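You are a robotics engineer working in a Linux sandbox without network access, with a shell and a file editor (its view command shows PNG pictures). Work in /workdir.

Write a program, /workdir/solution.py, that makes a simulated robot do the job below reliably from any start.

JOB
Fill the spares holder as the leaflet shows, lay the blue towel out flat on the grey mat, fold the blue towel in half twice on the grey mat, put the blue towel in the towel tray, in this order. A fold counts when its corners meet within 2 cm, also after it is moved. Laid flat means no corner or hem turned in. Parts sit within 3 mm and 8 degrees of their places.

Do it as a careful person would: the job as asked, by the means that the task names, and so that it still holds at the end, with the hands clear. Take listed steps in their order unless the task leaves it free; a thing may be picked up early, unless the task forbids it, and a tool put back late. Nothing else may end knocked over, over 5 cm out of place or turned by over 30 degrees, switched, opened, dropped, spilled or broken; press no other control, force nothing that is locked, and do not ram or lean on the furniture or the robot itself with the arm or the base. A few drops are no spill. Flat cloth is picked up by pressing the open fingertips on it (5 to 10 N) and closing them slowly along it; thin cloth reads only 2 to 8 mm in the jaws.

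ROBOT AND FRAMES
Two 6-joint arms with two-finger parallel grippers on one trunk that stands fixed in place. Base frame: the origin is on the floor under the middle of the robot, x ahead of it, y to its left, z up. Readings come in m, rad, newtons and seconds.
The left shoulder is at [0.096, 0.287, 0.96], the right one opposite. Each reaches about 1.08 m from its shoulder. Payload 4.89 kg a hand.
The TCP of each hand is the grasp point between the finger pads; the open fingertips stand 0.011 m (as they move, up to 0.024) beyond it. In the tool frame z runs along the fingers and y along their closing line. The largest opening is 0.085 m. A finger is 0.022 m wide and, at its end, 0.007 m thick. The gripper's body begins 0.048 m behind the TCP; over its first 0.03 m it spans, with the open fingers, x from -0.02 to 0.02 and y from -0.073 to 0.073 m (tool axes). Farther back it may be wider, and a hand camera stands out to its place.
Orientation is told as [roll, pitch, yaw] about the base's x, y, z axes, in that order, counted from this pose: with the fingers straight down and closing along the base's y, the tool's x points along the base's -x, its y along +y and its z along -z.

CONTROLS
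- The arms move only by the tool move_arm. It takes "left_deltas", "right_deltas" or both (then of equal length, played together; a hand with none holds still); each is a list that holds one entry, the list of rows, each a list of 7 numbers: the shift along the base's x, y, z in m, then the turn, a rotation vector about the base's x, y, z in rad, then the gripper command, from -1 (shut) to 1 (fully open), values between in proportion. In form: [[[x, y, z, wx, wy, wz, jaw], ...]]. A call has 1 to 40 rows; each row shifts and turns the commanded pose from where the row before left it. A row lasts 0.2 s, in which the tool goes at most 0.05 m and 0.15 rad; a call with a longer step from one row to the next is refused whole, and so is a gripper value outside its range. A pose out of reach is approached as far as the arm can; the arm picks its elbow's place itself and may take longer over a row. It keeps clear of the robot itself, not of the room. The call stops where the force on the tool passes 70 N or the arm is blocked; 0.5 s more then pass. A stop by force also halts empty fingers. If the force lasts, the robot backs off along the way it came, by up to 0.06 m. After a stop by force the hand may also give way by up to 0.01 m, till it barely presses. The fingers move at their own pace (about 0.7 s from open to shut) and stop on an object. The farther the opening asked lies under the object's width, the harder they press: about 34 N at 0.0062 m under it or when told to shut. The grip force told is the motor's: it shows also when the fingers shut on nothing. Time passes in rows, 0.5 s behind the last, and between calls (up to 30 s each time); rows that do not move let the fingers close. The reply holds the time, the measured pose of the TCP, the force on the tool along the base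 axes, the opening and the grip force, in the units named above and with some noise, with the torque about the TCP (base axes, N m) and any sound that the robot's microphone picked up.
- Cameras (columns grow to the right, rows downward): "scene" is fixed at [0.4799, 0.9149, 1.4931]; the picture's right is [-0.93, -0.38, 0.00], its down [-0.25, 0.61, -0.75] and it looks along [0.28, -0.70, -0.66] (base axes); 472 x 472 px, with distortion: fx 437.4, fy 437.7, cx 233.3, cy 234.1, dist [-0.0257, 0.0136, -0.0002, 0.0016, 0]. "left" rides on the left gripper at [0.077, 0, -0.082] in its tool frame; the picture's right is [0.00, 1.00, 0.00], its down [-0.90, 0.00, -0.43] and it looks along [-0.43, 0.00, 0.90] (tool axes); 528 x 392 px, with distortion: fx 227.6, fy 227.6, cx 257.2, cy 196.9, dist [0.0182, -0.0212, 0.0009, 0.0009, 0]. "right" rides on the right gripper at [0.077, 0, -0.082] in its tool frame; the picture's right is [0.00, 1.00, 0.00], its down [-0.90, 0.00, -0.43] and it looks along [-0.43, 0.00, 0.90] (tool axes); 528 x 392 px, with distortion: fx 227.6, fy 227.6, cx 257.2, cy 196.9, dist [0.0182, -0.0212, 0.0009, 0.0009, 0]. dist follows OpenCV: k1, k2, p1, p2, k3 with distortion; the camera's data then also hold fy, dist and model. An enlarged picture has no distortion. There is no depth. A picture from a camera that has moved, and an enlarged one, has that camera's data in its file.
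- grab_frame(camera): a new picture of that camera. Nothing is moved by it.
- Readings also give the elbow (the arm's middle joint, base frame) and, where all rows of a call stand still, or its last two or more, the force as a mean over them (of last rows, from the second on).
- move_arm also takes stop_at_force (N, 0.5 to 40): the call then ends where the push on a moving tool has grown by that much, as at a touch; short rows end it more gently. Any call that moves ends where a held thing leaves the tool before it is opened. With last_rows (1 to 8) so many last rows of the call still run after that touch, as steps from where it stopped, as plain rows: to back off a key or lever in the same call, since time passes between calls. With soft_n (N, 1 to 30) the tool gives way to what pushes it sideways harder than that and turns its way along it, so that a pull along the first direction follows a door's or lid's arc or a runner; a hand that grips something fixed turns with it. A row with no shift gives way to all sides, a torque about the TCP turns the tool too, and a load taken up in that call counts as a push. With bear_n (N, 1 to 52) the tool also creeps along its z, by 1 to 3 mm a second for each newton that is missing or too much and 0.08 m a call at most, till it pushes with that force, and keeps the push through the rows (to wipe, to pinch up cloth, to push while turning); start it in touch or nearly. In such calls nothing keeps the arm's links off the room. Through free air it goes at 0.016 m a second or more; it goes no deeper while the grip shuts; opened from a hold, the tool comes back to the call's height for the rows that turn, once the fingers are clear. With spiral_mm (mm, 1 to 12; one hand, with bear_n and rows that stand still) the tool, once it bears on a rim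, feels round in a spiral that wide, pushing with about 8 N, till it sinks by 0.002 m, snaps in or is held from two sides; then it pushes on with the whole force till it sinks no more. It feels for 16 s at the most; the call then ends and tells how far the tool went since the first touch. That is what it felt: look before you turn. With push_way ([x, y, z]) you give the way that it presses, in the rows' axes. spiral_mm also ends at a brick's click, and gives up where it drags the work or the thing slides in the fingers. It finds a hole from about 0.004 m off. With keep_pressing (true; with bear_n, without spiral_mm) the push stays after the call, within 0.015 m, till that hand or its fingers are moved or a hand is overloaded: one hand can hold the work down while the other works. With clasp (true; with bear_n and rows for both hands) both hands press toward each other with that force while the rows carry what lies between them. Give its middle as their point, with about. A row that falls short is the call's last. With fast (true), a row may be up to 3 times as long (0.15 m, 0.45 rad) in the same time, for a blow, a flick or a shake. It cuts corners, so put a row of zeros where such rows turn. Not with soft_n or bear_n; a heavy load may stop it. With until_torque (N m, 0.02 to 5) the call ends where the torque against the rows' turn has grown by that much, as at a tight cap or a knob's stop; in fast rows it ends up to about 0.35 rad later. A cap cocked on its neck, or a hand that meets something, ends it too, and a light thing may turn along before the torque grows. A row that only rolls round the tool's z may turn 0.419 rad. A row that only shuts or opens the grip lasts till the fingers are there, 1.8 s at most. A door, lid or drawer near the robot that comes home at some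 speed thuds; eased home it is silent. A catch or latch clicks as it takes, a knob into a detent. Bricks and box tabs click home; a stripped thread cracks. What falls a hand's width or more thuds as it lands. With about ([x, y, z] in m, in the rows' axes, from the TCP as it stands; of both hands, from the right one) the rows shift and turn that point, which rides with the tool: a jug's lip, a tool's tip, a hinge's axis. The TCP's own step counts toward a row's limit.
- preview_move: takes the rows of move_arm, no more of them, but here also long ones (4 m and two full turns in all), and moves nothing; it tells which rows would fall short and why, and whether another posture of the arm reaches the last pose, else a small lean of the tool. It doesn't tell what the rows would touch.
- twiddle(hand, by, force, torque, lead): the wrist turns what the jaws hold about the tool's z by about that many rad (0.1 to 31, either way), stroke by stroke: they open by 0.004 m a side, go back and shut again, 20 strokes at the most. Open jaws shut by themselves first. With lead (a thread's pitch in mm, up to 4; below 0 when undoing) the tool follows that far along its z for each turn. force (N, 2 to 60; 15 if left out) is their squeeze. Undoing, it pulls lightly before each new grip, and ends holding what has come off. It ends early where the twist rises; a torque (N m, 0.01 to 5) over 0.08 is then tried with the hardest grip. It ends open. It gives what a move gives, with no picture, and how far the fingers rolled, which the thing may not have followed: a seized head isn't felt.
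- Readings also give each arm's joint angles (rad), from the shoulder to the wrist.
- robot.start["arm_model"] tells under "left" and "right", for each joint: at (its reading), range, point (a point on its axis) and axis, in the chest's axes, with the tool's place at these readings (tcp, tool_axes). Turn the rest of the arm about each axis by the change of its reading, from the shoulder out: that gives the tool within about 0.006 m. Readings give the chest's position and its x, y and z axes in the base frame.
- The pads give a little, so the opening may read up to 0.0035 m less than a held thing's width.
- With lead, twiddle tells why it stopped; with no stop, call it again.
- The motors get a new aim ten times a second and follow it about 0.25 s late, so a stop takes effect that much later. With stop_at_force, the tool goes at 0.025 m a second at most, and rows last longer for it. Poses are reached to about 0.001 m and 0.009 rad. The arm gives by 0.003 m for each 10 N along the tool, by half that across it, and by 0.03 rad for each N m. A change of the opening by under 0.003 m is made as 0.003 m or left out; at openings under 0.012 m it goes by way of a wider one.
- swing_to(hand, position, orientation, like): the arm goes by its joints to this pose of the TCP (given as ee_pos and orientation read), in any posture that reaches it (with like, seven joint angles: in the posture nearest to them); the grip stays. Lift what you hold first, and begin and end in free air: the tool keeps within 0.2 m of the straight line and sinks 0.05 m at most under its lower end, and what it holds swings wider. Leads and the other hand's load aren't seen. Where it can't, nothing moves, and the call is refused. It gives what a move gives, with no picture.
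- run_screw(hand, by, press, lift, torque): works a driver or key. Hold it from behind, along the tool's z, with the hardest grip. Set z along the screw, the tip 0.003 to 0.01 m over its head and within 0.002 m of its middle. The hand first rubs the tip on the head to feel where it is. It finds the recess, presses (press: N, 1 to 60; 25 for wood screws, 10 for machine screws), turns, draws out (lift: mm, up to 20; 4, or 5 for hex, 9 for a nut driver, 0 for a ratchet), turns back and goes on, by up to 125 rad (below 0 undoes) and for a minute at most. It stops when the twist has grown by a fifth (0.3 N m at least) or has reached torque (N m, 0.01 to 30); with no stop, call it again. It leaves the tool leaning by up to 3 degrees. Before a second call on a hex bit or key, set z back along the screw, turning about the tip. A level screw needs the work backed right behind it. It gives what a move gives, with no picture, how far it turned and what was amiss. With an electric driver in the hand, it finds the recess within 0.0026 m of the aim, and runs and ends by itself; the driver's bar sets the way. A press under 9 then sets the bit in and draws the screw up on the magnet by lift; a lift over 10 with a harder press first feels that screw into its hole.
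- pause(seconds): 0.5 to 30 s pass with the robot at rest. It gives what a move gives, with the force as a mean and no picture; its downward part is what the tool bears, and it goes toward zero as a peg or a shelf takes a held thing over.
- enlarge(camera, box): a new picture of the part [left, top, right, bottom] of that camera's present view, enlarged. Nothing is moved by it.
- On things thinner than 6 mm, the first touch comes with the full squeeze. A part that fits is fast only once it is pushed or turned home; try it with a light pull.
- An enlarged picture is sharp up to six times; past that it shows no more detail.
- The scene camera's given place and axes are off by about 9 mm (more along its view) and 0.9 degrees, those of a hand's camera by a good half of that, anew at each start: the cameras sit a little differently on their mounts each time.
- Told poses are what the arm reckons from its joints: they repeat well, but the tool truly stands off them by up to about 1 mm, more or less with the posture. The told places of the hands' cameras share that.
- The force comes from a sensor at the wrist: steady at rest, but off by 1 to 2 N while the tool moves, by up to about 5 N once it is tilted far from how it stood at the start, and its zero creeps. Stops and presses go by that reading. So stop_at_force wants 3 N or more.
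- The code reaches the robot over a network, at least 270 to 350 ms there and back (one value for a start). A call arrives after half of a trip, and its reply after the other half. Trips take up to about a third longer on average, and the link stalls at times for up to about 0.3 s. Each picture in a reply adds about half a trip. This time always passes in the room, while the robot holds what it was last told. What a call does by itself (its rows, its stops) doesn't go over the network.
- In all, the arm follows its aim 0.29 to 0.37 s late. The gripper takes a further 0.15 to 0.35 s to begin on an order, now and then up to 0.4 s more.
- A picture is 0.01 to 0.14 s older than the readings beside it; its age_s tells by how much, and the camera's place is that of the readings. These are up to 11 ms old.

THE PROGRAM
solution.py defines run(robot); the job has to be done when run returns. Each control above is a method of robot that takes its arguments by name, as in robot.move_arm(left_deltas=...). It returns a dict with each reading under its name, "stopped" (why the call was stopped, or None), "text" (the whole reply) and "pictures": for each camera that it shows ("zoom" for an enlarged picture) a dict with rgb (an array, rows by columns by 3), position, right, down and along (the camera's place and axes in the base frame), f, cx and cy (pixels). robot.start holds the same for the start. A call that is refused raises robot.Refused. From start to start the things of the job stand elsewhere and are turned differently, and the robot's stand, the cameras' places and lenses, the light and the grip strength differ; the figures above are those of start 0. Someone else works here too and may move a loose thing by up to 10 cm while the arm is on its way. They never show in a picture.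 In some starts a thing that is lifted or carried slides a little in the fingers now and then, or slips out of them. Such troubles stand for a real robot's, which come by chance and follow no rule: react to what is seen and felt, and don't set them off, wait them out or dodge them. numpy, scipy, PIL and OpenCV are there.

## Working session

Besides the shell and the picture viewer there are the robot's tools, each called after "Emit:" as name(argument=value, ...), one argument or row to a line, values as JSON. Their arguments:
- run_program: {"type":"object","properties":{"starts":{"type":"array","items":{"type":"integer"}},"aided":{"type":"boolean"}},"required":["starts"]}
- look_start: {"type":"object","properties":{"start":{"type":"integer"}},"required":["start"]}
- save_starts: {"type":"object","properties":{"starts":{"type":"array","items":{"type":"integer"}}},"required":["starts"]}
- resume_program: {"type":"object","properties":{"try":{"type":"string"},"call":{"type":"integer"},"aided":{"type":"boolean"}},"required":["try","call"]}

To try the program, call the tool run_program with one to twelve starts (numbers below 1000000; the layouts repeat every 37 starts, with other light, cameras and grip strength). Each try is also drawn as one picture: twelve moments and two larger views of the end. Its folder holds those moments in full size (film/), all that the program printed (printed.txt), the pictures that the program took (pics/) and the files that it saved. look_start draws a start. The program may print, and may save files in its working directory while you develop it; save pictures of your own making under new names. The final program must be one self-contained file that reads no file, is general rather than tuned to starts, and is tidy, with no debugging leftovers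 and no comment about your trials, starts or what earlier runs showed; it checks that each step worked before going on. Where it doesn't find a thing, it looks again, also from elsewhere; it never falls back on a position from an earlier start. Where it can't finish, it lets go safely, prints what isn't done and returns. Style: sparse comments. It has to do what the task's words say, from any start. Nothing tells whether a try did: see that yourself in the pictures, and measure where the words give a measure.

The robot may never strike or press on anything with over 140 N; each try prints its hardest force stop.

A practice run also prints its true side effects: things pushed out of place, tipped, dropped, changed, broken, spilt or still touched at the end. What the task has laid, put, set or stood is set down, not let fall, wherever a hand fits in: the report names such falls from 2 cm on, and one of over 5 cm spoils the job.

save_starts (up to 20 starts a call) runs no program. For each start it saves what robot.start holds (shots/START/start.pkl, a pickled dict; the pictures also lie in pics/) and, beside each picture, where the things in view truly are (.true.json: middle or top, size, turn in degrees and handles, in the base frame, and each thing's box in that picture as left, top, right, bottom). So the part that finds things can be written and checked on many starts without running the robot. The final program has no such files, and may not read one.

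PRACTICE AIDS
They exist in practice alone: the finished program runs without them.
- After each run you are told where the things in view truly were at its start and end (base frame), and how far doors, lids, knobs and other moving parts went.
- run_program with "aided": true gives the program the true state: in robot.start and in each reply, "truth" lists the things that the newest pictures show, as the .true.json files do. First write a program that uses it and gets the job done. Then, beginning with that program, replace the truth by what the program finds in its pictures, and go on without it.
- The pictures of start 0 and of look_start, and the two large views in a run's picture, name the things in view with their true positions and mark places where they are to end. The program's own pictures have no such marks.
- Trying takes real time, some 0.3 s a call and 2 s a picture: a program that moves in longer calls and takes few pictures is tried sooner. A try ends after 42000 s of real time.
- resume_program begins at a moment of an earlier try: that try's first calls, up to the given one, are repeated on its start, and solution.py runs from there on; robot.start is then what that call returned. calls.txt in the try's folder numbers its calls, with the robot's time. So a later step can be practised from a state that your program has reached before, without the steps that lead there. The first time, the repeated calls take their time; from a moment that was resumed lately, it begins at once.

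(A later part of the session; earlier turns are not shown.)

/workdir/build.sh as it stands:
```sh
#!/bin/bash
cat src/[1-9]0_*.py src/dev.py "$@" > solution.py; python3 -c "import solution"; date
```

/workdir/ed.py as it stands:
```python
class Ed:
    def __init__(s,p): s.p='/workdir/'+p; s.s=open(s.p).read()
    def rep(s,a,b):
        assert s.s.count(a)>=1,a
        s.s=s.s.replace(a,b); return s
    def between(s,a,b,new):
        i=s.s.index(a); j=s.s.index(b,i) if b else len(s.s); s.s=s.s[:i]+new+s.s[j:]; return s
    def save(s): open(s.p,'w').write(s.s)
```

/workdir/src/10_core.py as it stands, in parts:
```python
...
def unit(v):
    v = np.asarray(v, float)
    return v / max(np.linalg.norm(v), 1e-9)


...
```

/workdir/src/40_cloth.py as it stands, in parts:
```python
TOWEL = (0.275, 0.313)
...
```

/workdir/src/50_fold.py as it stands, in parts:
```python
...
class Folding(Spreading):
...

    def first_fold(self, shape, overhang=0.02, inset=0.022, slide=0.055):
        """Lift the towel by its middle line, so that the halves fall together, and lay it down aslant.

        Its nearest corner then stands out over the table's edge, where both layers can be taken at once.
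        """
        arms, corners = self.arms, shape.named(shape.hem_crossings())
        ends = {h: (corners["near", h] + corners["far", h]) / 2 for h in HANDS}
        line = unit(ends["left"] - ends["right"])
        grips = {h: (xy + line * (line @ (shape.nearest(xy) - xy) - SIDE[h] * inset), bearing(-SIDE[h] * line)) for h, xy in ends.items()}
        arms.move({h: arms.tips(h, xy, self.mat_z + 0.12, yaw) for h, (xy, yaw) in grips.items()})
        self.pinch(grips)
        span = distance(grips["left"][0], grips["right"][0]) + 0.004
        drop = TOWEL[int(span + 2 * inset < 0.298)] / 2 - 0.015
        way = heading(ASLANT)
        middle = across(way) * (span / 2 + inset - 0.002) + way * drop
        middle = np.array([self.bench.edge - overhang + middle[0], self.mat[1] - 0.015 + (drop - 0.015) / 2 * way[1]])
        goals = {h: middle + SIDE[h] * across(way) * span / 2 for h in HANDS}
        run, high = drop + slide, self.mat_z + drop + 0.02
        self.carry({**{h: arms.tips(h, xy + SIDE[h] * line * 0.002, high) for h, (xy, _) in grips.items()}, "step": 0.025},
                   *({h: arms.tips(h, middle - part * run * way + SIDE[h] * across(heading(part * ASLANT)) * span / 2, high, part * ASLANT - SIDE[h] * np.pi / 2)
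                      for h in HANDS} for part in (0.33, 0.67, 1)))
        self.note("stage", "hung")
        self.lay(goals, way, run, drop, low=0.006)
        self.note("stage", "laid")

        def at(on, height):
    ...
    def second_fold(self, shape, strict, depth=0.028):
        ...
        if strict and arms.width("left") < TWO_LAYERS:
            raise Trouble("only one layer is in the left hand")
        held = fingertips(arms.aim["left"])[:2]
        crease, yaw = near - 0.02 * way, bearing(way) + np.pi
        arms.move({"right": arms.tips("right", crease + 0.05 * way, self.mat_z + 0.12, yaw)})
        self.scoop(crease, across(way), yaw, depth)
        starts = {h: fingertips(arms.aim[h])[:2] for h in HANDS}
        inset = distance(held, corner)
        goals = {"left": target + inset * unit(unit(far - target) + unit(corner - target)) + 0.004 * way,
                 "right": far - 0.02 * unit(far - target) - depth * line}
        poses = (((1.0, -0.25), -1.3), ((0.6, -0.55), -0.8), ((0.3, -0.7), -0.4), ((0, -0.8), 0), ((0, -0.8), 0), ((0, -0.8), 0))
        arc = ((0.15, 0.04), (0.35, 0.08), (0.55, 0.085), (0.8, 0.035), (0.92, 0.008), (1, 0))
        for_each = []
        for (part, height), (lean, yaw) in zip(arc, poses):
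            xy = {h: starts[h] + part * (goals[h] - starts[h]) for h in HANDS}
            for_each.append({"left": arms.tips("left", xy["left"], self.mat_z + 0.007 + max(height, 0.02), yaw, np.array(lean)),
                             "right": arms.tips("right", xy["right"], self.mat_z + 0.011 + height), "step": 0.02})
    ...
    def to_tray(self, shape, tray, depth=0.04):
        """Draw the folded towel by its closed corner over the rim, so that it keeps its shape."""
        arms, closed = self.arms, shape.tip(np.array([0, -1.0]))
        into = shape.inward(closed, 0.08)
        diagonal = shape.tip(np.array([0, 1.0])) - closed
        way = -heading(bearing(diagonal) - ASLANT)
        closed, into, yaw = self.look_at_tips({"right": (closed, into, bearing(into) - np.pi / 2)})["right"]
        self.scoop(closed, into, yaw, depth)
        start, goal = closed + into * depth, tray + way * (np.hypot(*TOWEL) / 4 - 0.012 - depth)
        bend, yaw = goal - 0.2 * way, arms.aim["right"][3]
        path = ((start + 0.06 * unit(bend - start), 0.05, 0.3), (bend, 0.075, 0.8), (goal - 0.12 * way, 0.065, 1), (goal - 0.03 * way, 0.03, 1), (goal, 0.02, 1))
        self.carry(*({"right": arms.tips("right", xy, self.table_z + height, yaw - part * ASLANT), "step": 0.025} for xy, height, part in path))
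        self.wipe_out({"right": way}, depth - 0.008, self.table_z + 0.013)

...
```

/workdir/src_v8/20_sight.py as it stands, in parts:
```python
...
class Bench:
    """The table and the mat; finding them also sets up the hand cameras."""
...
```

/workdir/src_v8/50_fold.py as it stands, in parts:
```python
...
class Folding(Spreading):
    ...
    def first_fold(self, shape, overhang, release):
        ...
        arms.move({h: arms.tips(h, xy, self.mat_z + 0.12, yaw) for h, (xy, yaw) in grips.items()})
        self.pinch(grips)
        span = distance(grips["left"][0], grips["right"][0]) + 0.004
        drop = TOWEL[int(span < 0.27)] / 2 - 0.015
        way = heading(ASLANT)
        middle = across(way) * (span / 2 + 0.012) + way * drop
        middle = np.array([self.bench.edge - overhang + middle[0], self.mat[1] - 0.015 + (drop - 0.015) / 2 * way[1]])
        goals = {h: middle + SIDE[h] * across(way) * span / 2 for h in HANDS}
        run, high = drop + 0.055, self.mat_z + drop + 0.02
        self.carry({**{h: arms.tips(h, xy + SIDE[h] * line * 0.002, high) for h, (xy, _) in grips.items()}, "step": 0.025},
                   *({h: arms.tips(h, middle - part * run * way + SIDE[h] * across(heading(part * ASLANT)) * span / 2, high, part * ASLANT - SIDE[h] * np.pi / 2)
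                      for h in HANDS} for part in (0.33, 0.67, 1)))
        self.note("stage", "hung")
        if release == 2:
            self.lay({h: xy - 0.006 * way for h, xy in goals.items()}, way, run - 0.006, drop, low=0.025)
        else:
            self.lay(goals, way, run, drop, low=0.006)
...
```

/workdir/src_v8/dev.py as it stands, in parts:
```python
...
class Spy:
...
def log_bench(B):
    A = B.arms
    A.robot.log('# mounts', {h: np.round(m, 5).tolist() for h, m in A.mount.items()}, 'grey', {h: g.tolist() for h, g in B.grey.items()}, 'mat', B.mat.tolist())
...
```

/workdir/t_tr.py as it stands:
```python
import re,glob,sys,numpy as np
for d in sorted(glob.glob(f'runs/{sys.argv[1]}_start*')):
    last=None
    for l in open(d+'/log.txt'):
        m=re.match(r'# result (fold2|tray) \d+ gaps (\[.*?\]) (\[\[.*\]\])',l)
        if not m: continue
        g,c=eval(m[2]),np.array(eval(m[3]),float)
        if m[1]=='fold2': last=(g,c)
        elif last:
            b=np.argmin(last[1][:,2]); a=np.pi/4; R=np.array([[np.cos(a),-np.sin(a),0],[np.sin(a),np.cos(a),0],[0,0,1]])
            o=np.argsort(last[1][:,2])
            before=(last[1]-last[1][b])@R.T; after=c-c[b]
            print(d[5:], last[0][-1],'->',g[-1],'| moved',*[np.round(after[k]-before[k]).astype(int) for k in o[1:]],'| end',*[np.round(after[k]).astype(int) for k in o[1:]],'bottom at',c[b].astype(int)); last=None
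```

```bash
cd /workdir && cp -r src src_v9 && python3 - <<'E'
from ed import Ed
Ed('src/50_fold.py').rep("def first_fold(self, shape, overhang=0.02, inset=0.022, slide=0.055):","def first_fold(self, shape, overhang=0.02, inset=0.022):") \
 .rep("run, high = drop + slide,","run, high = drop + 0.055,") \
 .rep("target + inset * unit(","target + (inset - 0.003) * unit(") \
 .rep("np.hypot(*TOWEL) / 4 - 0.012 - depth","np.hypot(*TOWEL) / 4 - 0.002 - depth").save()
E
cat > exp/e30.py <<'E'
_run, _init = run, Bench.__init__
def _logged(self, arms): _init(self, arms); log_bench(self)
Bench.__init__ = _logged
def run(robot): _run(Spy(robot))
E
./build.sh exp/e30.py; mkdir -p /tmp/m; cat t_dry8.py | head -40
```

```text
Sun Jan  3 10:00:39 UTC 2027
from t_dry import *
for mat in ((0.871,-0.1),(0.871,0.1),(0.871,0),(0.821,0.0),(0.821,-0.1),(0.821,0.1)):
    A,B=setup(mat); S=Spreading(A,B); F=Folding(A,B); print(mat)
    A.robot.thing=lambda n:{'own_corners':[[0,0,0]]*4,'lies_open':1,'top_z':0,'top':[0,0,0]}
    low=[1,None]; bend=[9]; rows0=A.rows
    def rows(legs):
        a0=dict(A.aim); r=rows0(legs)
        for leg in legs:
            for h in HANDS:
                if h in leg:
                    for f in np.linspace(0,1,6):
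                        p=a0[h]+f*(leg[h]-a0[h]); bend[0]=min(bend[0],A.spare_bend(h,p))
                        b=A.balls(h,p,A.opening[h]); b=np.r_[b[:-6],b[-2:]]
                        gap=np.hypot(np.maximum(B.edge-b[:,0],0),np.maximum(b[:,2]-.744,0))-b[:,3]
                        if gap.min()<low[0]: low[:]=gap.min(),(h,int(np.argmin(gap)))
                    a0[h]=leg[h]
        return r
    A.rows=rows
    def att(name,fn):
        low[0]=1; bend[0]=9
        try: fn()
        except Trouble as e: print(name,L,W,'TROUBLE',e)
        if low[0]<0.02: print(name,'low',low)
        if bend[0]<0.03: print(name,'bend',bend)
    for L,W in (TOWEL,TOWEL[::-1]):
        poly[0]=[(0.06,0.0),(-0.15,0.0),(-0.2,-0.42),(-0.02,-0.2)]; tp=S.take_peak
        def peak(sh): poly[0]=[(0.07,0.18),(-0.1,-0.06),(0.07,-0.22)]; tp(S.survey('left',.05))
        S.take_peak=peak; att('open_out',lambda:S.open_out(S.survey())); S.set_down(); S.take_peak=tp
        poly[0]=rect(-.175,L-.175,-W/2-.01,W/2-.01); c=S.survey().named()
        att('iron',lambda:S.iron({h: (c["near", h], -way) for h, way in S.diagonals(c, "near").items()}))
        d0=S.drag
        def drag(s): d0(s); poly[0]=rect(-.242,L-.242,-W/2+S.lane,W/2+S.lane)
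        S.drag=drag; att('turn',lambda:S.turn_over(S.survey())); S.drag=d0
        poly[0]=rect(-.175,L-.175,-W/2-.01,W/2-.01)
        att('fold1',lambda:F.first_fold(F.survey()))
        w=heading(ASLANT); l=across(w); H=L/2
        N=np.array([-.245,-.707*(W-H)/2-.015]); poly[0]=[N,N+w*H,N+w*H+l*W,N+l*W]
        att('chk1',lambda:F.check_fold(F.survey(x=-.22),1,((0,1),(-1,0)),1)); att('fold2',lambda:F.second_fold(F.survey(x=-.22),0)); F.set_down()
        N=N+l*W/2; poly[0]=[N,N+w*H,N+w*H+l*W/2,N+l*W/2]; att('chk2',lambda:F.check_fold(F.survey(y=0),2,((0,1),),1)); att('tray',lambda:F.to_tray(F.survey(y=0),F.find_tray())); poly[0]=rect(.07,.23,-.415,-.275); att('chk3',lambda:F.check_fold(F.survey(x=-.02,y=-.33),2,((-1,1),),1)); F.tray=np.array(mat)+[.15,-.345]; att("out",lambda:F.out_of_tray(F.survey())); att("withdraw",A.withdraw)
```

Emit:
run_program(
  starts=[27,29,30,32,33,34,35,36,37,38,41,42],
  aided=true,
)

```text
start 27: the program ran to its end; ended at 712 s after 287 calls; force stops 0; side effects: none; picture: runs/034_start27/film.png
truly, at the start (base frame, m): wide torch cup middle [0.642, 0.45, 0.764], turned 142.0 degrees; wide torch cup middle [0.764, 0.37, 0.764], turned 87.0 degrees; gas lens middle [0.72, 0.276, 0.762], turned -7.0 degrees; gas lens middle [0.707, 0.326, 0.762], turned -80.0 degrees; gas lens middle [0.829, 0.563, 0.762], turned -120.0 degrees; small torch cup middle [0.812, 0.365, 0.763], turned 52.0 degrees; small torch cup middle [0.701, 0.235, 0.763], turned 115.0 degrees; small torch cup middle [0.814, 0.252, 0.763], turned 65.0 degrees; torch back cap middle [0.653, 0.294, 0.761], turned -37.0 degrees; torch back cap middle [0.659, 0.374, 0.761], turned 58.0 degrees; blue towel middle [0.704, -0.356,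 0.757], its own corners [[0.682, -0.364, 0.741], [0.655, -0.425, 0.766], [0.665, -0.352, 0.786], [0.784, -0.27, 0.741]], 24% lying open; grey mat top [0.821, 0.0, 0.744], turned -90.0 degrees; towel tray top [0.971, -0.345, 0.744], turned -90.0 degrees
truly, at the end (base frame, m): wide torch cup middle [0.895, 0.374, 0.769], turned 87.0 degrees; wide torch cup middle [0.895, 0.422, 0.769], turned 93.0 degrees; gas lens middle [0.896, 0.245, 0.767], turned -29.0 degrees; gas lens middle [0.895, 0.288, 0.767], turned -73.0 degrees; gas lens middle [0.895, 0.329, 0.767], turned -135.0 degrees; small torch cup middle [0.848, 0.334, 0.769], turned 50.0 degrees; small torch cup middle [0.847, 0.422, 0.769], turned 132.0 degrees; small torch cup middle [0.848, 0.378, 0.769], turned 76.0 degrees; torch back cap middle [0.846, 0.289, 0.766], turned -34.0 degrees; torch back cap middle [0.847, 0.245, 0.766], turned 50.0 degrees; blue towel middle [0.95, -0.346, 0.748], its own corners [[0.871, -0.285, 0.754], [0.867, -0.297, 0.745], [0.869, -0.295, 0.751], [0.869, -0.279, 0.75]], 26% lying open; grey mat top [0.821, 0.0, 0.744], turned -90.0 degrees; towel tray top [0.971, -0.345, 0.744], turned -90.0 degrees
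The job is done.

start 29: the program ran to its end; ended at 660 s after 277 calls; force stops 0; side effects: none; picture: runs/034_start29/film.png
truly, at the start (base frame, m): wide torch cup middle [0.718, 0.184, 0.764], turned 169.0 degrees; wide torch cup middle [0.757, 0.463, 0.764], turned 100.0 degrees; gas lens middle [0.83, 0.196, 0.762], turned -177.0 degrees; gas lens middle [0.797, 0.303, 0.762], turned 120.0 degrees; gas lens middle [0.822, 0.356, 0.762], turned 119.0 degrees; small torch cup middle [0.83, 0.249, 0.763], turned -108.0 degrees; small torch cup middle [0.693, 0.474, 0.763], turned -107.0 degrees; small torch cup middle [0.759, 0.383, 0.763], turned 158.0 degrees; torch back cap middle [0.76, 0.179, 0.761], turned -104.0 degrees; torch back cap middle [0.723, 0.306, 0.761], turned 64.0 degrees; blue towel middle [0.776, -0.404, 0.756], its own corners [[0.757, -0.41, 0.741], [0.725, -0.465, 0.747], [0.757, -0.391, 0.786], [0.866, -0.32, 0.741]], 26% lying open; grey mat top [0.871, -0.05, 0.744], turned -90.0 degrees; towel tray top [1.024, -0.377, 0.744], turned -89.0 degrees
truly, at the end (base frame, m): wide torch cup middle [0.946, 0.372, 0.769], turned -174.0 degrees; wide torch cup middle [0.946, 0.325, 0.769], turned 41.0 degrees; gas lens middle [0.946, 0.279, 0.767], turned -152.0 degrees; gas lens middle [0.945, 0.196, 0.767], turned 136.0 degrees; gas lens middle [0.944, 0.238, 0.767], turned 131.0 degrees; small torch cup middle [0.898, 0.372, 0.768], turned -100.0 degrees; small torch cup middle [0.898, 0.284, 0.769], turned -111.0 degrees; small torch cup middle [0.898, 0.329, 0.769], turned 156.0 degrees; torch back cap middle [0.897, 0.239, 0.766], turned -97.0 degrees; torch back cap middle [0.896, 0.195,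 0.766], turned 58.0 degrees; blue towel middle [1.029, -0.405, 0.748], its own corners [[0.951, -0.349, 0.755], [0.948, -0.346, 0.747], [0.95, -0.344, 0.75], [0.949, -0.345, 0.752]], 26% lying open; grey mat top [0.871, -0.05, 0.744], turned -90.0 degrees; towel tray top [1.024, -0.377, 0.744], turned -89.0 degrees
The job is done.

start 30: the program ran to its end; ended at 691 s after 279 calls; force stops 0; side effects: none; picture: runs/034_start30/film.png
truly, at the start (base frame, m): wide torch cup middle [0.76, 0.397, 0.764], turned -13.0 degrees; wide torch cup middle [0.737, 0.557, 0.764], turned 160.0 degrees; gas lens middle [0.615, 0.272, 0.762], turned -29.0 degrees; gas lens middle [0.787, 0.533, 0.762], turned -50.0 degrees; gas lens middle [0.733, 0.308, 0.762], turned 157.0 degrees; small torch cup middle [0.728, 0.266, 0.763], turned -46.0 degrees; small torch cup middle [0.655, 0.226, 0.763], turned -81.0 degrees; small torch cup middle [0.765, 0.22, 0.763], turned -82.0 degrees; torch back cap middle [0.693, 0.327, 0.761], turned 86.0 degrees; torch back cap middle [0.634, 0.36, 0.761], turned 93.0 degrees; blue towel middle [0.74, -0.369, 0.756], its own corners [[0.711, -0.368, 0.741], [0.678, -0.431, 0.769], [0.695, -0.398, 0.762], [0.838, -0.286, 0.741]], 30% lying open; grey mat top [0.821, 0.0, 0.744], turned -90.0 degrees; towel tray top [0.971, -0.345, 0.744], turned -90.0 degrees
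truly, at the end (base frame, m): wide torch cup middle [0.895, 0.422, 0.769], turned -14.0 degrees; wide torch cup middle [0.896, 0.375, 0.769], turned 96.0 degrees; gas lens middle [0.895, 0.288, 0.767], turned -15.0 degrees; gas lens middle [0.896, 0.329, 0.767], turned -64.0 degrees; gas lens middle [0.895, 0.246, 0.767], turned -142.0 degrees; small torch cup middle [0.848, 0.423, 0.769], turned -33.0 degrees; small torch cup middle [0.848, 0.335, 0.769], turned -68.0 degrees; small torch cup middle [0.848, 0.379, 0.769], turned -68.0 degrees; torch back cap middle [0.847, 0.246, 0.766], turned 82.0 degrees; torch back cap middle [0.847, 0.289, 0.766], turned 91.0 degrees; blue towel middle [0.974, -0.357, 0.748], its own corners [[0.903, -0.291, 0.754], [0.9, -0.286, 0.746], [0.904, -0.287, 0.747], [0.902, -0.289, 0.748]], 26% lying open; grey mat top [0.821, 0.0, 0.744], turned -90.0 degrees; towel tray top [0.971, -0.345, 0.744], turned -90.0 degrees
The job is done.

start 32: the program ran to its end; ended at 1222 s after 494 calls; force stops 0; side effects: none; picture: runs/034_start32/film.png
truly, at the start (base frame, m): wide torch cup middle [0.778, 0.564, 0.764], turned 172.0 degrees; wide torch cup middle [0.777, 0.421, 0.764], turned 109.0 degrees; gas lens middle [0.829, 0.484, 0.762], turned 169.0 degrees; gas lens middle [0.853, 0.345, 0.762], turned -65.0 degrees; gas lens middle [0.715, 0.372, 0.762], turned 42.0 degrees; small torch cup middle [0.76, 0.502, 0.763], turned -77.0 degrees; small torch cup middle [0.797, 0.367, 0.763], turned 117.0 degrees; small torch cup middle [0.701, 0.437, 0.763], turned -66.0 degrees; torch back cap middle [0.918, 0.608, 0.761], turned 151.0 degrees; torch back cap middle [0.665, 0.321, 0.761],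 turned 85.0 degrees; blue towel middle [0.749, -0.28, 0.759], its own corners [[0.732, -0.286, 0.741], [0.709, -0.332, 0.764], [0.684, -0.33, 0.754], [0.817, -0.191, 0.741]], 22% lying open; grey mat top [0.871, 0.1, 0.744], turned -90.0 degrees; towel tray top [1.021, -0.245, 0.744], turned -90.0 degrees
truly, at the end (base frame, m): wide torch cup middle [0.946, 0.523, 0.769], turned 168.0 degrees; wide torch cup middle [0.946, 0.475, 0.769], turned 163.0 degrees; gas lens middle [0.945, 0.387, 0.767], turned 169.0 degrees; gas lens middle [0.944, 0.429, 0.767], turned -58.0 degrees; gas lens middle [0.945, 0.346, 0.767], turned 43.0 degrees; small torch cup middle [0.898, 0.522, 0.769], turned -76.0 degrees; small torch cup middle [0.898, 0.435, 0.769], turned 124.0 degrees; small torch cup middle [0.897, 0.478, 0.769], turned -62.0 degrees; torch back cap middle [0.898, 0.346, 0.766], turned 133.0 degrees; torch back cap middle [0.898, 0.39, 0.766], turned 93.0 degrees; blue towel middle [1.023, -0.254, 0.748], its own corners [[0.95, -0.185, 0.748], [0.952, -0.184, 0.751], [0.952, -0.184, 0.756], [0.949, -0.188, 0.745]], 26% lying open; grey mat top [0.871, 0.1, 0.744], turned -90.0 degrees; towel tray top [1.021, -0.245, 0.744], turned -90.0 degrees
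Starting over, because the towel's corners don't meet.
The job is done.

start 33: the program ran to its end; ended at 730 s after 301 calls; force stops 0; side effects: none; picture: runs/034_start33/film.png
truly, at the start (base frame, m): wide torch cup middle [0.644, 0.374, 0.764], turned 70.0 degrees; wide torch cup middle [0.653, 0.275, 0.764], turned -24.0 degrees; gas lens middle [0.758, 0.315, 0.762], turned 154.0 degrees; gas lens middle [0.644, 0.424, 0.762], turned 100.0 degrees; gas lens middle [0.715, 0.488, 0.762], turned -3.0 degrees; small torch cup middle [0.793, 0.473, 0.763], turned 167.0 degrees; small torch cup middle [0.776, 0.231, 0.763], turned -15.0 degrees; small torch cup middle [0.688, 0.365, 0.763], turned -5.0 degrees; torch back cap middle [0.772, 0.516, 0.761], turned 101.0 degrees; torch back cap middle [0.833, 0.503, 0.761], turned -165.0 degrees; blue towel middle [0.709, -0.347, 0.759], its own corners [[0.693, -0.345, 0.741], [0.662, -0.405, 0.758], [0.664, -0.397, 0.758], [0.78, -0.264, 0.741]], 23% lying open; grey mat top [0.821, 0.0, 0.744], turned -90.0 degrees; towel tray top [0.971, -0.345, 0.744], turned -90.0 degrees; towel tray middle [0.971, -0.345, 0.755], turned -90.0 degrees
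truly, at the end (base frame, m): wide torch cup middle [0.895, 0.374, 0.769], turned 62.0 degrees; wide torch cup middle [0.896, 0.423, 0.769], turned -11.0 degrees; gas lens middle [0.895, 0.246, 0.767], turned 169.0 degrees; gas lens middle [0.895, 0.329, 0.767], turned 98.0 degrees; gas lens middle [0.895, 0.287, 0.767], turned -16.0 degrees; small torch cup middle [0.847, 0.334, 0.769], turned 159.0 degrees; small torch cup middle [0.848, 0.379, 0.769], turned -3.0 degrees; small torch cup middle [0.847, 0.422, 0.769], turned 2.0 degrees; torch back cap middle [0.847, 0.289, 0.766], turned 85.0 degrees; torch back cap middle [0.847, 0.245, 0.766], turned 176.0 degrees; blue towel middle [0.953, -0.35, 0.748], its own corners [[0.877, -0.289, 0.753], [0.874, -0.29, 0.745], [0.875, -0.287, 0.747], [0.875, -0.286, 0.749]], 26% lying open; grey mat top [0.821, 0.0, 0.744], turned -90.0 degrees; towel tray top [0.971, -0.345, 0.744], turned -90.0 degrees
holder: the wide cup is no longer where it was
holder: the wide cup is no longer where it was
The job is done.

start 34: the program ran to its end; ended at 689 s after 276 calls; force stops 0; side effects: none; picture: runs/034_start34/film.png
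truly, at the start (base frame, m): wide torch cup middle [0.742, 0.286, 0.764], turned 20.0 degrees; wide torch cup middle [0.712, 0.344, 0.764], turned 139.0 degrees; gas lens middle [0.691, 0.402, 0.762], turned 136.0 degrees; gas lens middle [0.956, 0.431, 0.762], turned -115.0 degrees; gas lens middle [0.833, 0.211, 0.762], turned 76.0 degrees; small torch cup middle [0.761, 0.396, 0.763], turned 139.0 degrees; small torch cup middle [0.81, 0.281, 0.763], turned -160.0 degrees; small torch cup middle [0.687, 0.227, 0.763], turned 37.0 degrees; torch back cap middle [0.787, 0.181, 0.761], turned 93.0 degrees; torch back cap middle [0.801, 0.378, 0.761], turned -53.0 degrees; blue towel middle [0.757, -0.44, 0.756], its own corners [[0.728, -0.437, 0.746], [0.701, -0.506, 0.743], [0.713, -0.455, 0.762], [0.882, -0.45, 0.741]], 29% lying open; grey mat top [0.871, -0.05, 0.744], turned -90.0 degrees; towel tray top [1.021, -0.395, 0.744], turned -90.0 degrees; towel tray middle [1.021, -0.395, 0.755], turned -90.0 degrees
truly, at the end (base frame, m): wide torch cup middle [0.945, 0.324, 0.769], turned -25.0 degrees; wide torch cup middle [0.946, 0.372, 0.769], turned 144.0 degrees; gas lens middle [0.945, 0.237, 0.767], turned 151.0 degrees; gas lens middle [0.946, 0.279, 0.767], turned -111.0 degrees; gas lens middle [0.946, 0.196, 0.767], turned 103.0 degrees; small torch cup middle [0.898, 0.373, 0.769], turned 139.0 degrees; small torch cup middle [0.896, 0.284, 0.769], turned -147.0 degrees; small torch cup middle [0.897, 0.328, 0.769], turned 49.0 degrees; torch back cap middle [0.898, 0.196, 0.766], turned 96.0 degrees; torch back cap middle [0.897, 0.239, 0.766], turned -62.0 degrees; blue towel middle [1.022, -0.409, 0.748], its own corners [[0.949, -0.343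, 0.754], [0.947, -0.343, 0.746], [0.948, -0.343, 0.747], [0.947, -0.341, 0.748]], 25% lying open; grey mat top [0.871, -0.05, 0.744], turned -90.0 degrees; towel tray top [1.021, -0.395, 0.744], turned -90.0 degrees
The job is done.

start 35: the program ran to its end; ended at 762 s after 310 calls; force stops 0; side effects: none; picture: runs/034_start35/film.png
truly, at the start (base frame, m): wide torch cup middle [0.643, 0.444, 0.764], turned -110.0 degrees; wide torch cup middle [0.648, 0.369, 0.764], turned -161.0 degrees; gas lens middle [0.78, 0.238, 0.762], turned -68.0 degrees; gas lens middle [0.699, 0.448, 0.762], turned 117.0 degrees; gas lens middle [0.69, 0.308, 0.762], turned -113.0 degrees; small torch cup middle [0.768, 0.31, 0.763], turned -6.0 degrees; small torch cup middle [0.718, 0.265, 0.763], turned 2.0 degrees; small torch cup middle [0.654, 0.254, 0.763], turned 96.0 degrees; torch back cap middle [0.712, 0.539, 0.761], turned 32.0 degrees; torch back cap middle [0.827, 0.525, 0.761], turned 29.0 degrees; blue towel middle [0.718, -0.321, 0.757], its own corners [[0.695, -0.319, 0.741], [0.667, -0.388, 0.764], [0.673, -0.339, 0.784], [0.823, -0.237, 0.741]], 27% lying open; grey mat top [0.821, 0.0, 0.744], turned -90.0 degrees; towel tray top [0.971, -0.345, 0.744], turned -90.0 degrees
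truly, at the end (base frame, m): wide torch cup middle [0.894, 0.374, 0.769], turned -166.0 degrees; wide torch cup middle [0.896, 0.423, 0.769], turned -157.0 degrees; gas lens middle [0.894, 0.246, 0.767], turned 171.0 degrees; gas lens middle [0.896, 0.329, 0.767], turned 109.0 degrees; gas lens middle [0.895, 0.288, 0.767], turned -110.0 degrees; small torch cup middle [0.847, 0.422, 0.769], turned 4.0 degrees; small torch cup middle [0.847, 0.334, 0.769], turned 10.0 degrees; small torch cup middle [0.848, 0.379, 0.768], turned 108.0 degrees; torch back cap middle [0.846, 0.289, 0.766], turned 12.0 degrees; torch back cap middle [0.847, 0.245, 0.766], turned 9.0 degrees; blue towel middle [0.952, -0.346, 0.748], its own corners [[0.877, -0.288, 0.754], [0.873, -0.282, 0.745], [0.874, -0.282, 0.748], [0.875, -0.284, 0.75]], 26% lying open; grey mat top [0.821, 0.0, 0.744], turned -90.0 degrees; towel tray top [0.971, -0.345, 0.744], turned -90.0 degrees
holder: the gas lens slipped from the fingers
The job is done.

start 36: the program ran to its end; ended at 1050 s after 438 calls; force stops 0; side effects: none; picture: runs/034_start36/film.png
truly, at the start (base frame, m): wide torch cup middle [0.769, 0.514, 0.764], turned -99.0 degrees; wide torch cup middle [0.776, 0.229, 0.764], turned 134.0 degrees; gas lens middle [0.752, 0.31, 0.762], turned 134.0 degrees; gas lens middle [0.83, 0.511, 0.762], turned 175.0 degrees; gas lens middle [0.693, 0.236, 0.762], turned 120.0 degrees; small torch cup middle [0.65, 0.242, 0.763], turned -31.0 degrees; small torch cup middle [0.718, 0.384, 0.763], turned 135.0 degrees; small torch cup middle [0.797, 0.373, 0.763], turned -158.0 degrees; torch back cap middle [0.759, 0.383, 0.761], turned -87.0 degrees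; torch back cap middle [0.664, 0.423, 0.761], turned 131.0 degrees; blue towel middle [0.71, -0.34, 0.757], its own corners [[0.691, -0.356, 0.741], [0.703, -0.423, 0.768], [0.689, -0.376, 0.775], [0.754, -0.224, 0.741]], 29% lying open; grey mat top [0.821, 0.0, 0.744], turned -90.0 degrees; towel tray top [0.971, -0.345, 0.744], turned -90.0 degrees
truly, at the end (base frame, m): wide torch cup middle [0.895, 0.375, 0.769], turned -159.0 degrees; wide torch cup middle [0.894, 0.422, 0.769], turned 149.0 degrees; gas lens middle [0.895, 0.287, 0.767], turned 139.0 degrees; gas lens middle [0.895, 0.329, 0.767], turned 166.0 degrees; gas lens middle [0.896, 0.245, 0.767], turned 139.0 degrees; small torch cup middle [0.847, 0.334, 0.769], turned -19.0 degrees; small torch cup middle [0.847, 0.422, 0.769], turned 141.0 degrees; small torch cup middle [0.847, 0.378, 0.769], turned -156.0 degrees; torch back cap middle [0.848, 0.29, 0.766], turned -93.0 degrees; torch back cap middle [0.847, 0.245, 0.766], turned 117.0 degrees; blue towel middle [0.954, -0.343, 0.748], its own corners [[0.883, -0.273, 0.752], [0.882, -0.275, 0.751], [0.897, -0.282, 0.77], [0.887, -0.276, 0.763]], 26% lying open; grey mat top [0.821, 0.0, 0.744], turned -90.0 degrees; towel tray top [0.971, -0.345, 0.744], turned -90.0 degrees
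Starting over, because the towel's corners don't meet.
The job is done.

start 37: the program ran to its end; ended at 686 s after 280 calls; force stops 0; side effects: none; picture: runs/034_start37/film.png
truly, at the start (base frame, m): wide torch cup middle [0.666, 0.402, 0.764], turned 11.0 degrees; wide torch cup middle [0.659, 0.323, 0.764], turned 62.0 degrees; gas lens middle [0.743, 0.4, 0.762], turned 86.0 degrees; gas lens middle [0.719, 0.33, 0.762], turned -175.0 degrees; gas lens middle [0.798, 0.434, 0.762], turned 9.0 degrees; small torch cup middle [0.718, 0.489, 0.763], turned -177.0 degrees; small torch cup middle [0.7, 0.529, 0.763], turned 128.0 degrees; small torch cup middle [0.787, 0.355, 0.763], turned -32.0 degrees; torch back cap middle [0.81, 0.651, 0.761], turned -124.0 degrees; torch back cap middle [0.682, 0.608, 0.761], turned 102.0 degrees; blue towel middle [0.715, -0.252, 0.758], its own corners [[0.69, -0.246, 0.741], [0.642, -0.311, 0.773], [0.665, -0.296, 0.772], [0.811, -0.191, 0.741]], 26% lying open; grey mat top [0.821, 0.1, 0.744], turned -90.0 degrees; towel tray top [0.971, -0.245, 0.744], turned -90.0 degrees; towel tray middle [0.971, -0.245, 0.755], turned -90.0 degrees
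truly, at the end (base frame, m): wide torch cup middle [0.896, 0.475, 0.769], turned 67.0 degrees; wide torch cup middle [0.896, 0.523, 0.769], turned 79.0 degrees; gas lens middle [0.896, 0.345, 0.767], turned 86.0 degrees; gas lens middle [0.895, 0.388, 0.767], turned -166.0 degrees; gas lens middle [0.896, 0.43, 0.767], turned 12.0 degrees; small torch cup middle [0.848, 0.434, 0.769], turned 179.0 degrees; small torch cup middle [0.848, 0.479, 0.769], turned 112.0 degrees; small torch cup middle [0.847, 0.522, 0.769], turned -19.0 degrees; torch back cap middle [0.847, 0.345, 0.766], turned -146.0 degrees; torch back cap middle [0.847, 0.389, 0.766], turned 83.0 degrees; blue towel middle [0.956, -0.251, 0.748], its own corners [[0.88, -0.19, 0.755], [0.878, -0.184, 0.745], [0.879, -0.185, 0.747], [0.88, -0.186, 0.748]], 25% lying open; grey mat top [0.821, 0.1, 0.744], turned -90.0 degrees; towel tray top [0.971, -0.245, 0.744], turned -90.0 degrees
The job is done.

start 38: the program ran to its end; ended at 665 s after 277 calls; force stops 0; side effects: none; picture: runs/034_start38/film.png
truly, at the start (base frame, m): wide torch cup middle [0.852, 0.4, 0.764], turned 67.0 degrees; wide torch cup middle [0.722, 0.393, 0.764], turned 57.0 degrees; gas lens middle [0.736, 0.456, 0.762], turned 146.0 degrees; gas lens middle [0.787, 0.414, 0.762], turned -144.0 degrees; gas lens middle [0.733, 0.592, 0.762], turned -129.0 degrees; small torch cup middle [0.798, 0.487, 0.763], turned -155.0 degrees; small torch cup middle [0.705, 0.335, 0.763], turned -107.0 degrees; small torch cup middle [0.808, 0.338, 0.763], turned -169.0 degrees; torch back cap middle [0.764, 0.343, 0.761], turned 23.0 degrees; torch back cap middle [0.684, 0.545, 0.761], turned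 102.0 degrees; blue towel middle [0.762, -0.237, 0.755], its own corners [[0.732, -0.249, 0.741], [0.699, -0.292, 0.762], [0.716, -0.276, 0.753], [0.849, -0.139, 0.741]], 28% lying open; grey mat top [0.871, 0.1, 0.744], turned -90.0 degrees; towel tray top [1.021, -0.245, 0.744], turned -90.0 degrees
truly, at the end (base frame, m): wide torch cup middle [0.944, 0.522, 0.769], turned 76.0 degrees; wide torch cup middle [0.946, 0.475, 0.769], turned 113.0 degrees; gas lens middle [0.945, 0.387, 0.767], turned 147.0 degrees; gas lens middle [0.945, 0.429, 0.767], turned -140.0 degrees; gas lens middle [0.946, 0.345, 0.767], turned -142.0 degrees; small torch cup middle [0.897, 0.478, 0.769], turned -156.0 degrees; small torch cup middle [0.898, 0.523, 0.769], turned -92.0 degrees; small torch cup middle [0.897, 0.434, 0.769], turned -162.0 degrees; torch back cap middle [0.897, 0.389, 0.766], turned 28.0 degrees; torch back cap middle [0.898, 0.346, 0.766], turned 85.0 degrees; blue towel middle [1.016, -0.256, 0.748], its own corners [[0.941, -0.192, 0.753], [0.936, -0.197, 0.746], [0.939, -0.194, 0.75], [0.94, -0.188, 0.752]], 26% lying open; grey mat top [0.871, 0.1, 0.744], turned -90.0 degrees; towel tray top [1.021, -0.245, 0.744], turned -90.0 degrees
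The job is done.

start 41: the program ran to its end; ended at 777 s after 321 calls; force stops 0; side effects: none; picture: runs/034_start41/film.png
truly, at the start (base frame, m): wide torch cup middle [0.666, 0.243, 0.764], turned 11.0 degrees; wide torch cup middle [0.87, 0.546, 0.764], turned 82.0 degrees; gas lens middle [0.678, 0.339, 0.762], turned -170.0 degrees; gas lens middle [0.681, 0.422, 0.762], turned -151.0 degrees; gas lens middle [0.725, 0.438, 0.762], turned 9.0 degrees; small torch cup middle [0.653, 0.298, 0.763], turned 95.0 degrees; small torch cup middle [0.714, 0.496, 0.763], turned 55.0 degrees; small torch cup middle [0.658, 0.498, 0.763], turned -164.0 degrees; torch back cap middle [0.777, 0.415, 0.761], turned -69.0 degrees; torch back cap middle [0.811, 0.258, 0.761], turned 119.0 degrees; blue towel middle [0.748, -0.35, 0.76], its own corners [[0.714, -0.356, 0.741], [0.72, -0.44, 0.763], [0.685, -0.37, 0.773], [0.824, -0.25, 0.741]], 24% lying open; grey mat top [0.821, 0.0, 0.744], turned -90.0 degrees; towel tray top [0.971, -0.345, 0.744], turned -90.0 degrees
truly, at the end (base frame, m): wide torch cup middle [0.896, 0.423, 0.769], turned 29.0 degrees; wide torch cup middle [0.895, 0.374, 0.769], turned 17.0 degrees; gas lens middle [0.896, 0.245, 0.767], turned 176.0 degrees; gas lens middle [0.895, 0.33, 0.767], turned -158.0 degrees; gas lens middle [0.895, 0.287, 0.767], turned -1.0 degrees; small torch cup middle [0.847, 0.378, 0.769], turned 104.0 degrees; small torch cup middle [0.848, 0.423, 0.769], turned 49.0 degrees; small torch cup middle [0.847, 0.335, 0.769], turned -177.0 degrees; torch back cap middle [0.848, 0.29, 0.766], turned -77.0 degrees; torch back cap middle [0.848, 0.245, 0.766], turned 119.0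 degrees; blue towel middle [0.991, -0.366, 0.748], its own corners [[0.924, -0.297, 0.745], [0.926, -0.293, 0.746], [0.921, -0.294, 0.75], [0.924, -0.295, 0.751]], 26% lying open; grey mat top [0.821, 0.0, 0.744], turned -90.0 degrees; towel tray top [0.971, -0.345, 0.744], turned -90.0 degrees
holder: the wide cup is not in the fingers
The job is done.

start 42: the program ran to its end; ended at 743 s after 281 calls; force stops 0; side effects: none; picture: runs/034_start42/film.png
truly, at the start (base frame, m): wide torch cup middle [0.688, 0.378, 0.764], turned -140.0 degrees; wide torch cup middle [0.77, 0.372, 0.764], turned -141.0 degrees; gas lens middle [0.695, 0.294, 0.762], turned -126.0 degrees; gas lens middle [0.76, 0.29, 0.762], turned 47.0 degrees; gas lens middle [0.643, 0.293, 0.762], turned -179.0 degrees; small torch cup middle [0.713, 0.425, 0.763], turned -87.0 degrees; small torch cup middle [0.88, 0.569, 0.763], turned -69.0 degrees; small torch cup middle [0.681, 0.492, 0.763], turned 134.0 degrees; torch back cap middle [0.73, 0.52, 0.761], turned 12.0 degrees; torch back cap middle [0.774, 0.54, 0.761], turned 45.0 degrees; blue towel middle [0.727, -0.348, 0.756], its own corners [[0.704, -0.353, 0.741], [0.71, -0.423, 0.752], [0.696, -0.379, 0.766], [0.826, -0.274, 0.741]], 29% lying open; grey mat top [0.821, 0.05, 0.744], turned -90.0 degrees; towel tray top [0.971, -0.295, 0.744], turned -90.0 degrees
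truly, at the end (base frame, m): wide torch cup middle [0.894, 0.425, 0.769], turned -77.0 degrees; wide torch cup middle [0.895, 0.473, 0.769], turned -134.0 degrees; gas lens middle [0.896, 0.337, 0.767], turned -120.0 degrees; gas lens middle [0.896, 0.296, 0.767], turned 59.0 degrees; gas lens middle [0.896, 0.38, 0.767], turned -168.0 degrees; small torch cup middle [0.847, 0.384, 0.769], turned -89.0 degrees; small torch cup middle [0.847, 0.472, 0.769], turned -75.0 degrees; small torch cup middle [0.847, 0.429, 0.769], turned 124.0 degrees; torch back cap middle [0.847, 0.339, 0.766], turned -1.0 degrees; torch back cap middle [0.847, 0.295, 0.766], turned 26.0 degrees; blue towel middle [0.979, -0.317, 0.748], its own corners [[0.907, -0.253, 0.755], [0.904, -0.249, 0.747], [0.908, -0.25, 0.75], [0.904, -0.249, 0.752]], 26% lying open; grey mat top [0.821, 0.05, 0.744], turned -90.0 degrees; towel tray top [0.971, -0.295, 0.744], turned -90.0 degrees
The job is done.
```

```bash
cd /workdir; python3 res.py 034; python3 t_f1.py 034; python3 t_tr.py 034 | cut -c1-160
```

```text
== 27 (1283s): L360 .98 i .98 .98 T F99 
   f1@231 8,11 162x286/516 (2,9) (6,3) | f2@265 20 149x167/271 (7,8) | tr@281 19 146x167/261 (2,2)
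== 29 (1199s): L349 .98 .99 T F.0 
   f1@221 4,9 162x285/519 (2,2) (1,2) | f2@255 8 137x165/251 (2,4) | tr@271 9 139x167/255 (4,3)
== 30 (1211s): L355 .92 .99 T F.0 
   f1@223 3,10 160x285/517 (4,2) (1,2) | f2@257 8 136x166/248 (5,7) | tr@273 10 138x167/254 (1,2)
== 32 (2769s): L328 L306 L363 .93 .94 T F.0 
   f1@257 2,10 161x287/518 (2,2) (3,2) | f2@291 15 145x163/264 (1,7) | tr@307 17 147x171/267 (17,16) <311 corners don't meet> L160 L259 L368 .99 1.00 T F99 
   f1@438 9,14 161x286/524 (2,7) (1,1) | f2@472 13 140x164/254 (1,2) | tr@488 12 141x172/259 (8,6)
== 33 (1278s): <39 where it was> <50 where it was> L371 .99 .99 T F.0 
   f1@245 3,8 161x287/521 (1,2) (6,2) | f2@279 8 136x167/249 (4,7) | tr@295 9 139x167/255 (4,1)
== 34 (1219s): L352 .99 .99 T F.0 
   f1@220 2,11 161x285/518 (2,1) (11,1) | f2@254 10 136x168/250 (9,10) | tr@270 8 142x167/255 (3,5)
== 35 (1276s): <53 from the fingers> L355 .98 1.01 T F.0 
   f1@254 3,6 162x283/521 (1,3) (2,2) | f2@288 6 136x166/251 (4,6) | tr@304 12 140x166/256 (2,2)
== 36 (2236s): L374 .99 1.00 T F.0 
   f1@220 7,11 163x285/516 (1,2) (5,1) | f2@254 18 141x168/262 (2,1) | tr@270 20 140x179/266 <270 corners don't meet> L366 .94 .99 .97 T F.0 
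   f1@382 5,12 143x325/517 (4,2) (15,3) | f2@416 22 145x162/260 (2,9) | tr@432 25 147x161/259 (3,5)
== 37 (1245s): L355 .99 1.00 T F.0 
   f1@224 2,7 162x285/520 (1,2) (2,1) | f2@258 7 138x166/253 (4,7) | tr@274 12 139x164/254 (1,1)
== 38 (1195s): L361 .96 .99 T F.0 
   f1@221 6,6 161x286/515 (2,6) (1,1) | f2@255 12 138x165/251 (2,5) | tr@271 12 142x174/264 (12,12)
== 41 (1460s): <43 in the fingers> L341 .82 .98 T .99 i F.0 F.0 T F.0 
   f1@265 5,7 143x328/522 (2,2) (9,8) | f2@299 13 145x163/261 (9,8) | tr@315 7 149x163/262 (2,4)
== 42 (1328s): L354 .98 .99 T F.0 
   f1@225 6,8 162x285/521 (2,1) (7,1) | f2@259 9 138x166/250 (3,5) | tr@275 9 139x168/254 (1,2)
034_27  L316/316 2130 pinch l   1/20 r  -2/22 ['0.0024', '0.0019'] Fx [-0.3, 2.7] Fz [6.9, 5.1] | far-near: left way   1 line  -2  right way   3 line  -7 z [12  1 -6 -7]
034_29  L316/315 2130 pinch l   0/20 r  -0/23 ['0.0028', '0.0025'] Fx [-1.5, 1.2] Fz [6.4, 6.1] | far-near: left way   1 line   1  right way  -1 line  -9 z [ 5  1 -6 -8]
034_30  L315/317 2130 pinch l   0/21 r   0/19 ['0.0024', '0.0027'] Fx [-0.5, -0.3] Fz [5.6, 6.2] | far-near: left way   2 line   2  right way   1 line  -9 z [ 3  2 -6 -9]
034_32  L317/316 2130 pinch l  -1/21 r  -2/23 ['0.0021', '0.0023'] Fx [-1.1, -1.5] Fz [5.7, 5.2] | far-near: left way  -0 line  -1  right way   2 line  -5 z [  6   4  -5 -13]
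034_32  L315/314 0312 pinch l  -1/23 r  -2/18 ['0.0023', '0.0027'] Fx [1.2, -0.2] Fz [5.7, 6.6] | far-near: left way   1 line  -1  right way  -2 line -13 z [10  1 -4 -8]
034_33  L316/317 2130 pinch l   0/23 r   1/21 ['0.002', '0.002'] Fx [-1.4, -0.5] Fz [5.9, 6.6] | far-near: left way   2 line  -2  right way   2 line  -6 z [  2   1  -6 -10]
034_34  L316/318 2130 pinch l   2/24 r  -2/21 ['0.0027', '0.0025'] Fx [-1.2, -0.3] Fz [5.9, 5.7] | far-near: left way   1 line   1  right way   4 line  -8 z [  2   1  -5 -10]
034_35  L315/317 2130 pinch l   1/24 r  -0/19 ['0.0023', '0.0027'] Fx [-0.9, 0.7] Fz [6.2, 6.3] | far-near: left way   0 line   1  right way   1 line  -5 z [ 4  1 -5 -8]
034_36  L317/316 2130 pinch l  -0/22 r   1/22 ['0.0029', '0.0029'] Fx [-1.0, 2.2] Fz [6.4, 4.7] | far-near: left way  10 line  -3  right way   4 line  -1 z [  4   1  -6 -12]
034_36  L276/258 0132 pinch l  -0/21 r  10/17 ['0.0024', '0.0029'] Fx [0.4, 2.0] Fz [5.6, 7.5] | far-near: left way   1 line   4  right way   6 line   0 z [  7   6  -9 -20]
034_37  L316/317 2130 pinch l  -2/24 r  -2/21 ['0.0029', '0.0024'] Fx [0.6, 0.6] Fz [7.1, 6.8] | far-near: left way  -1 line   1  right way  -0 line  -6 z [  3   1  -6 -10]
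034_38  L315/317 2130 pinch l  -2/20 r   0/24 ['0.0024', '0.0024'] Fx [1.7, -1.2] Fz [6.4, 6.0] | far-near: left way  -0 line  -1  right way  -0 line  -6 z [  7   1  -8 -11]
034_41  L278/276 1023 pinch l  -2/21 r   0/23 ['0.0019', '0.0019'] Fx [-0.2, -1.9] Fz [6.5, 5.9] | far-near: left way   5 line   1  right way   6 line  -4 z [  1   1 -11 -10]
034_42  L314/316 2130 pinch l  -0/23 r  -1/20 ['0.003', '0.0022'] Fx [-0.9, -0.5] Fz [6.1, 6.7] | far-near: left way  -4 line   1  right way   4 line  -5 z [  5   1  -5 -10]
034_start27 20 -> 19 | moved [11  3  5] [2 2 3] [10 -6  5] | end [ 2 18  5] [2 2 6] [ 4 12  9] bottom at [-103   49    1]
034_start29 8 -> 9 | moved [3 3 1] [5 2 1] [ 7 -4  1] | end [2 2 3] [1 1 5] [ 3 -3  8] bottom at [-74  36   3]
034_start30 8 -> 10 | moved [ 4  0 -1] [ 5  0 -2] [ 4 -4  0] | end [ 4 -1  1] [ 2 -3  2] [ 3 -5  8] bottom at [-66  58   2]
034_start32 15 -> 17 | moved [12  4  1] [ 1  1 -2] [12 -8  1] | end [ 6 16  2] [2 1 0] [ 7  3 11] bottom at [-73  62   4]
034_start32 13 -> 12 | moved [2 0 1] [5 0 0] [ 7 -5  3] | end [1 3 3] [3 4 6] [ 3  4 11] bottom at [-69  58   1]
034_start33 8 -> 9 | moved [2 2 0] [5 3 1] [ 5 -1  1] | end [1 3 2] [1 4 4] [3 1 8] bottom at [-96  58   1]
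034_start34 10 -> 8 | moved [ 0  1 -1] [7 2 0] [ 5 -6  1] | end [1 0 1] [0 2 2] [2 0 8] bottom at [-69  49   2]
034_start35 6 -> 12 | moved [1 1 1] [4 0 1] [ 5 -5  3] | end [1 0 3] [ 2 -2  5] [ 4 -6  9] bottom at [-95  64   1]
034_start36 18 -> 20 | moved [15 -1  4] [19 -2  4] [19 -7  4] | end [4 1 8] [ 5 -1  9] [ 7 -9 17] bottom at [-49  58   1]
034_start36 22 -> 25 | moved [3 4 0] [ 8  0 -1] [10 -3 -2] | end [1 2 1] [ 5 -1 12] [15 -7 19] bottom at [-86  69   7]
034_start37 7 -> 12 | moved [0 0 0] [5 1 1] [ 3 -6  3] | end [ 1 -1  2] [ 2 -2  3] [ 2 -6 10] bottom at [-88  68   1]
034_start38 12 -> 12 | moved [2 1 2] [6 0 2] [ 7 -4  0] | end [3 3 4] [4 9 6] [5 5 7] bottom at [-82  47   2]
034_start41 13 -> 7 | moved [ 4  3 -1] [ 9 -1  0] [ 6 -5  1] | end [2 4 1] [-3  3  5] [0 2 6] bottom at [-44  47   1]
034_start42 9 -> 9 | moved [ 1  0 -1] [3 1 0] [ 2 -3 -1] | end [ 4 -1  3] [0 0 5] [ 3 -4  8] bottom at [-68  55   3]
```

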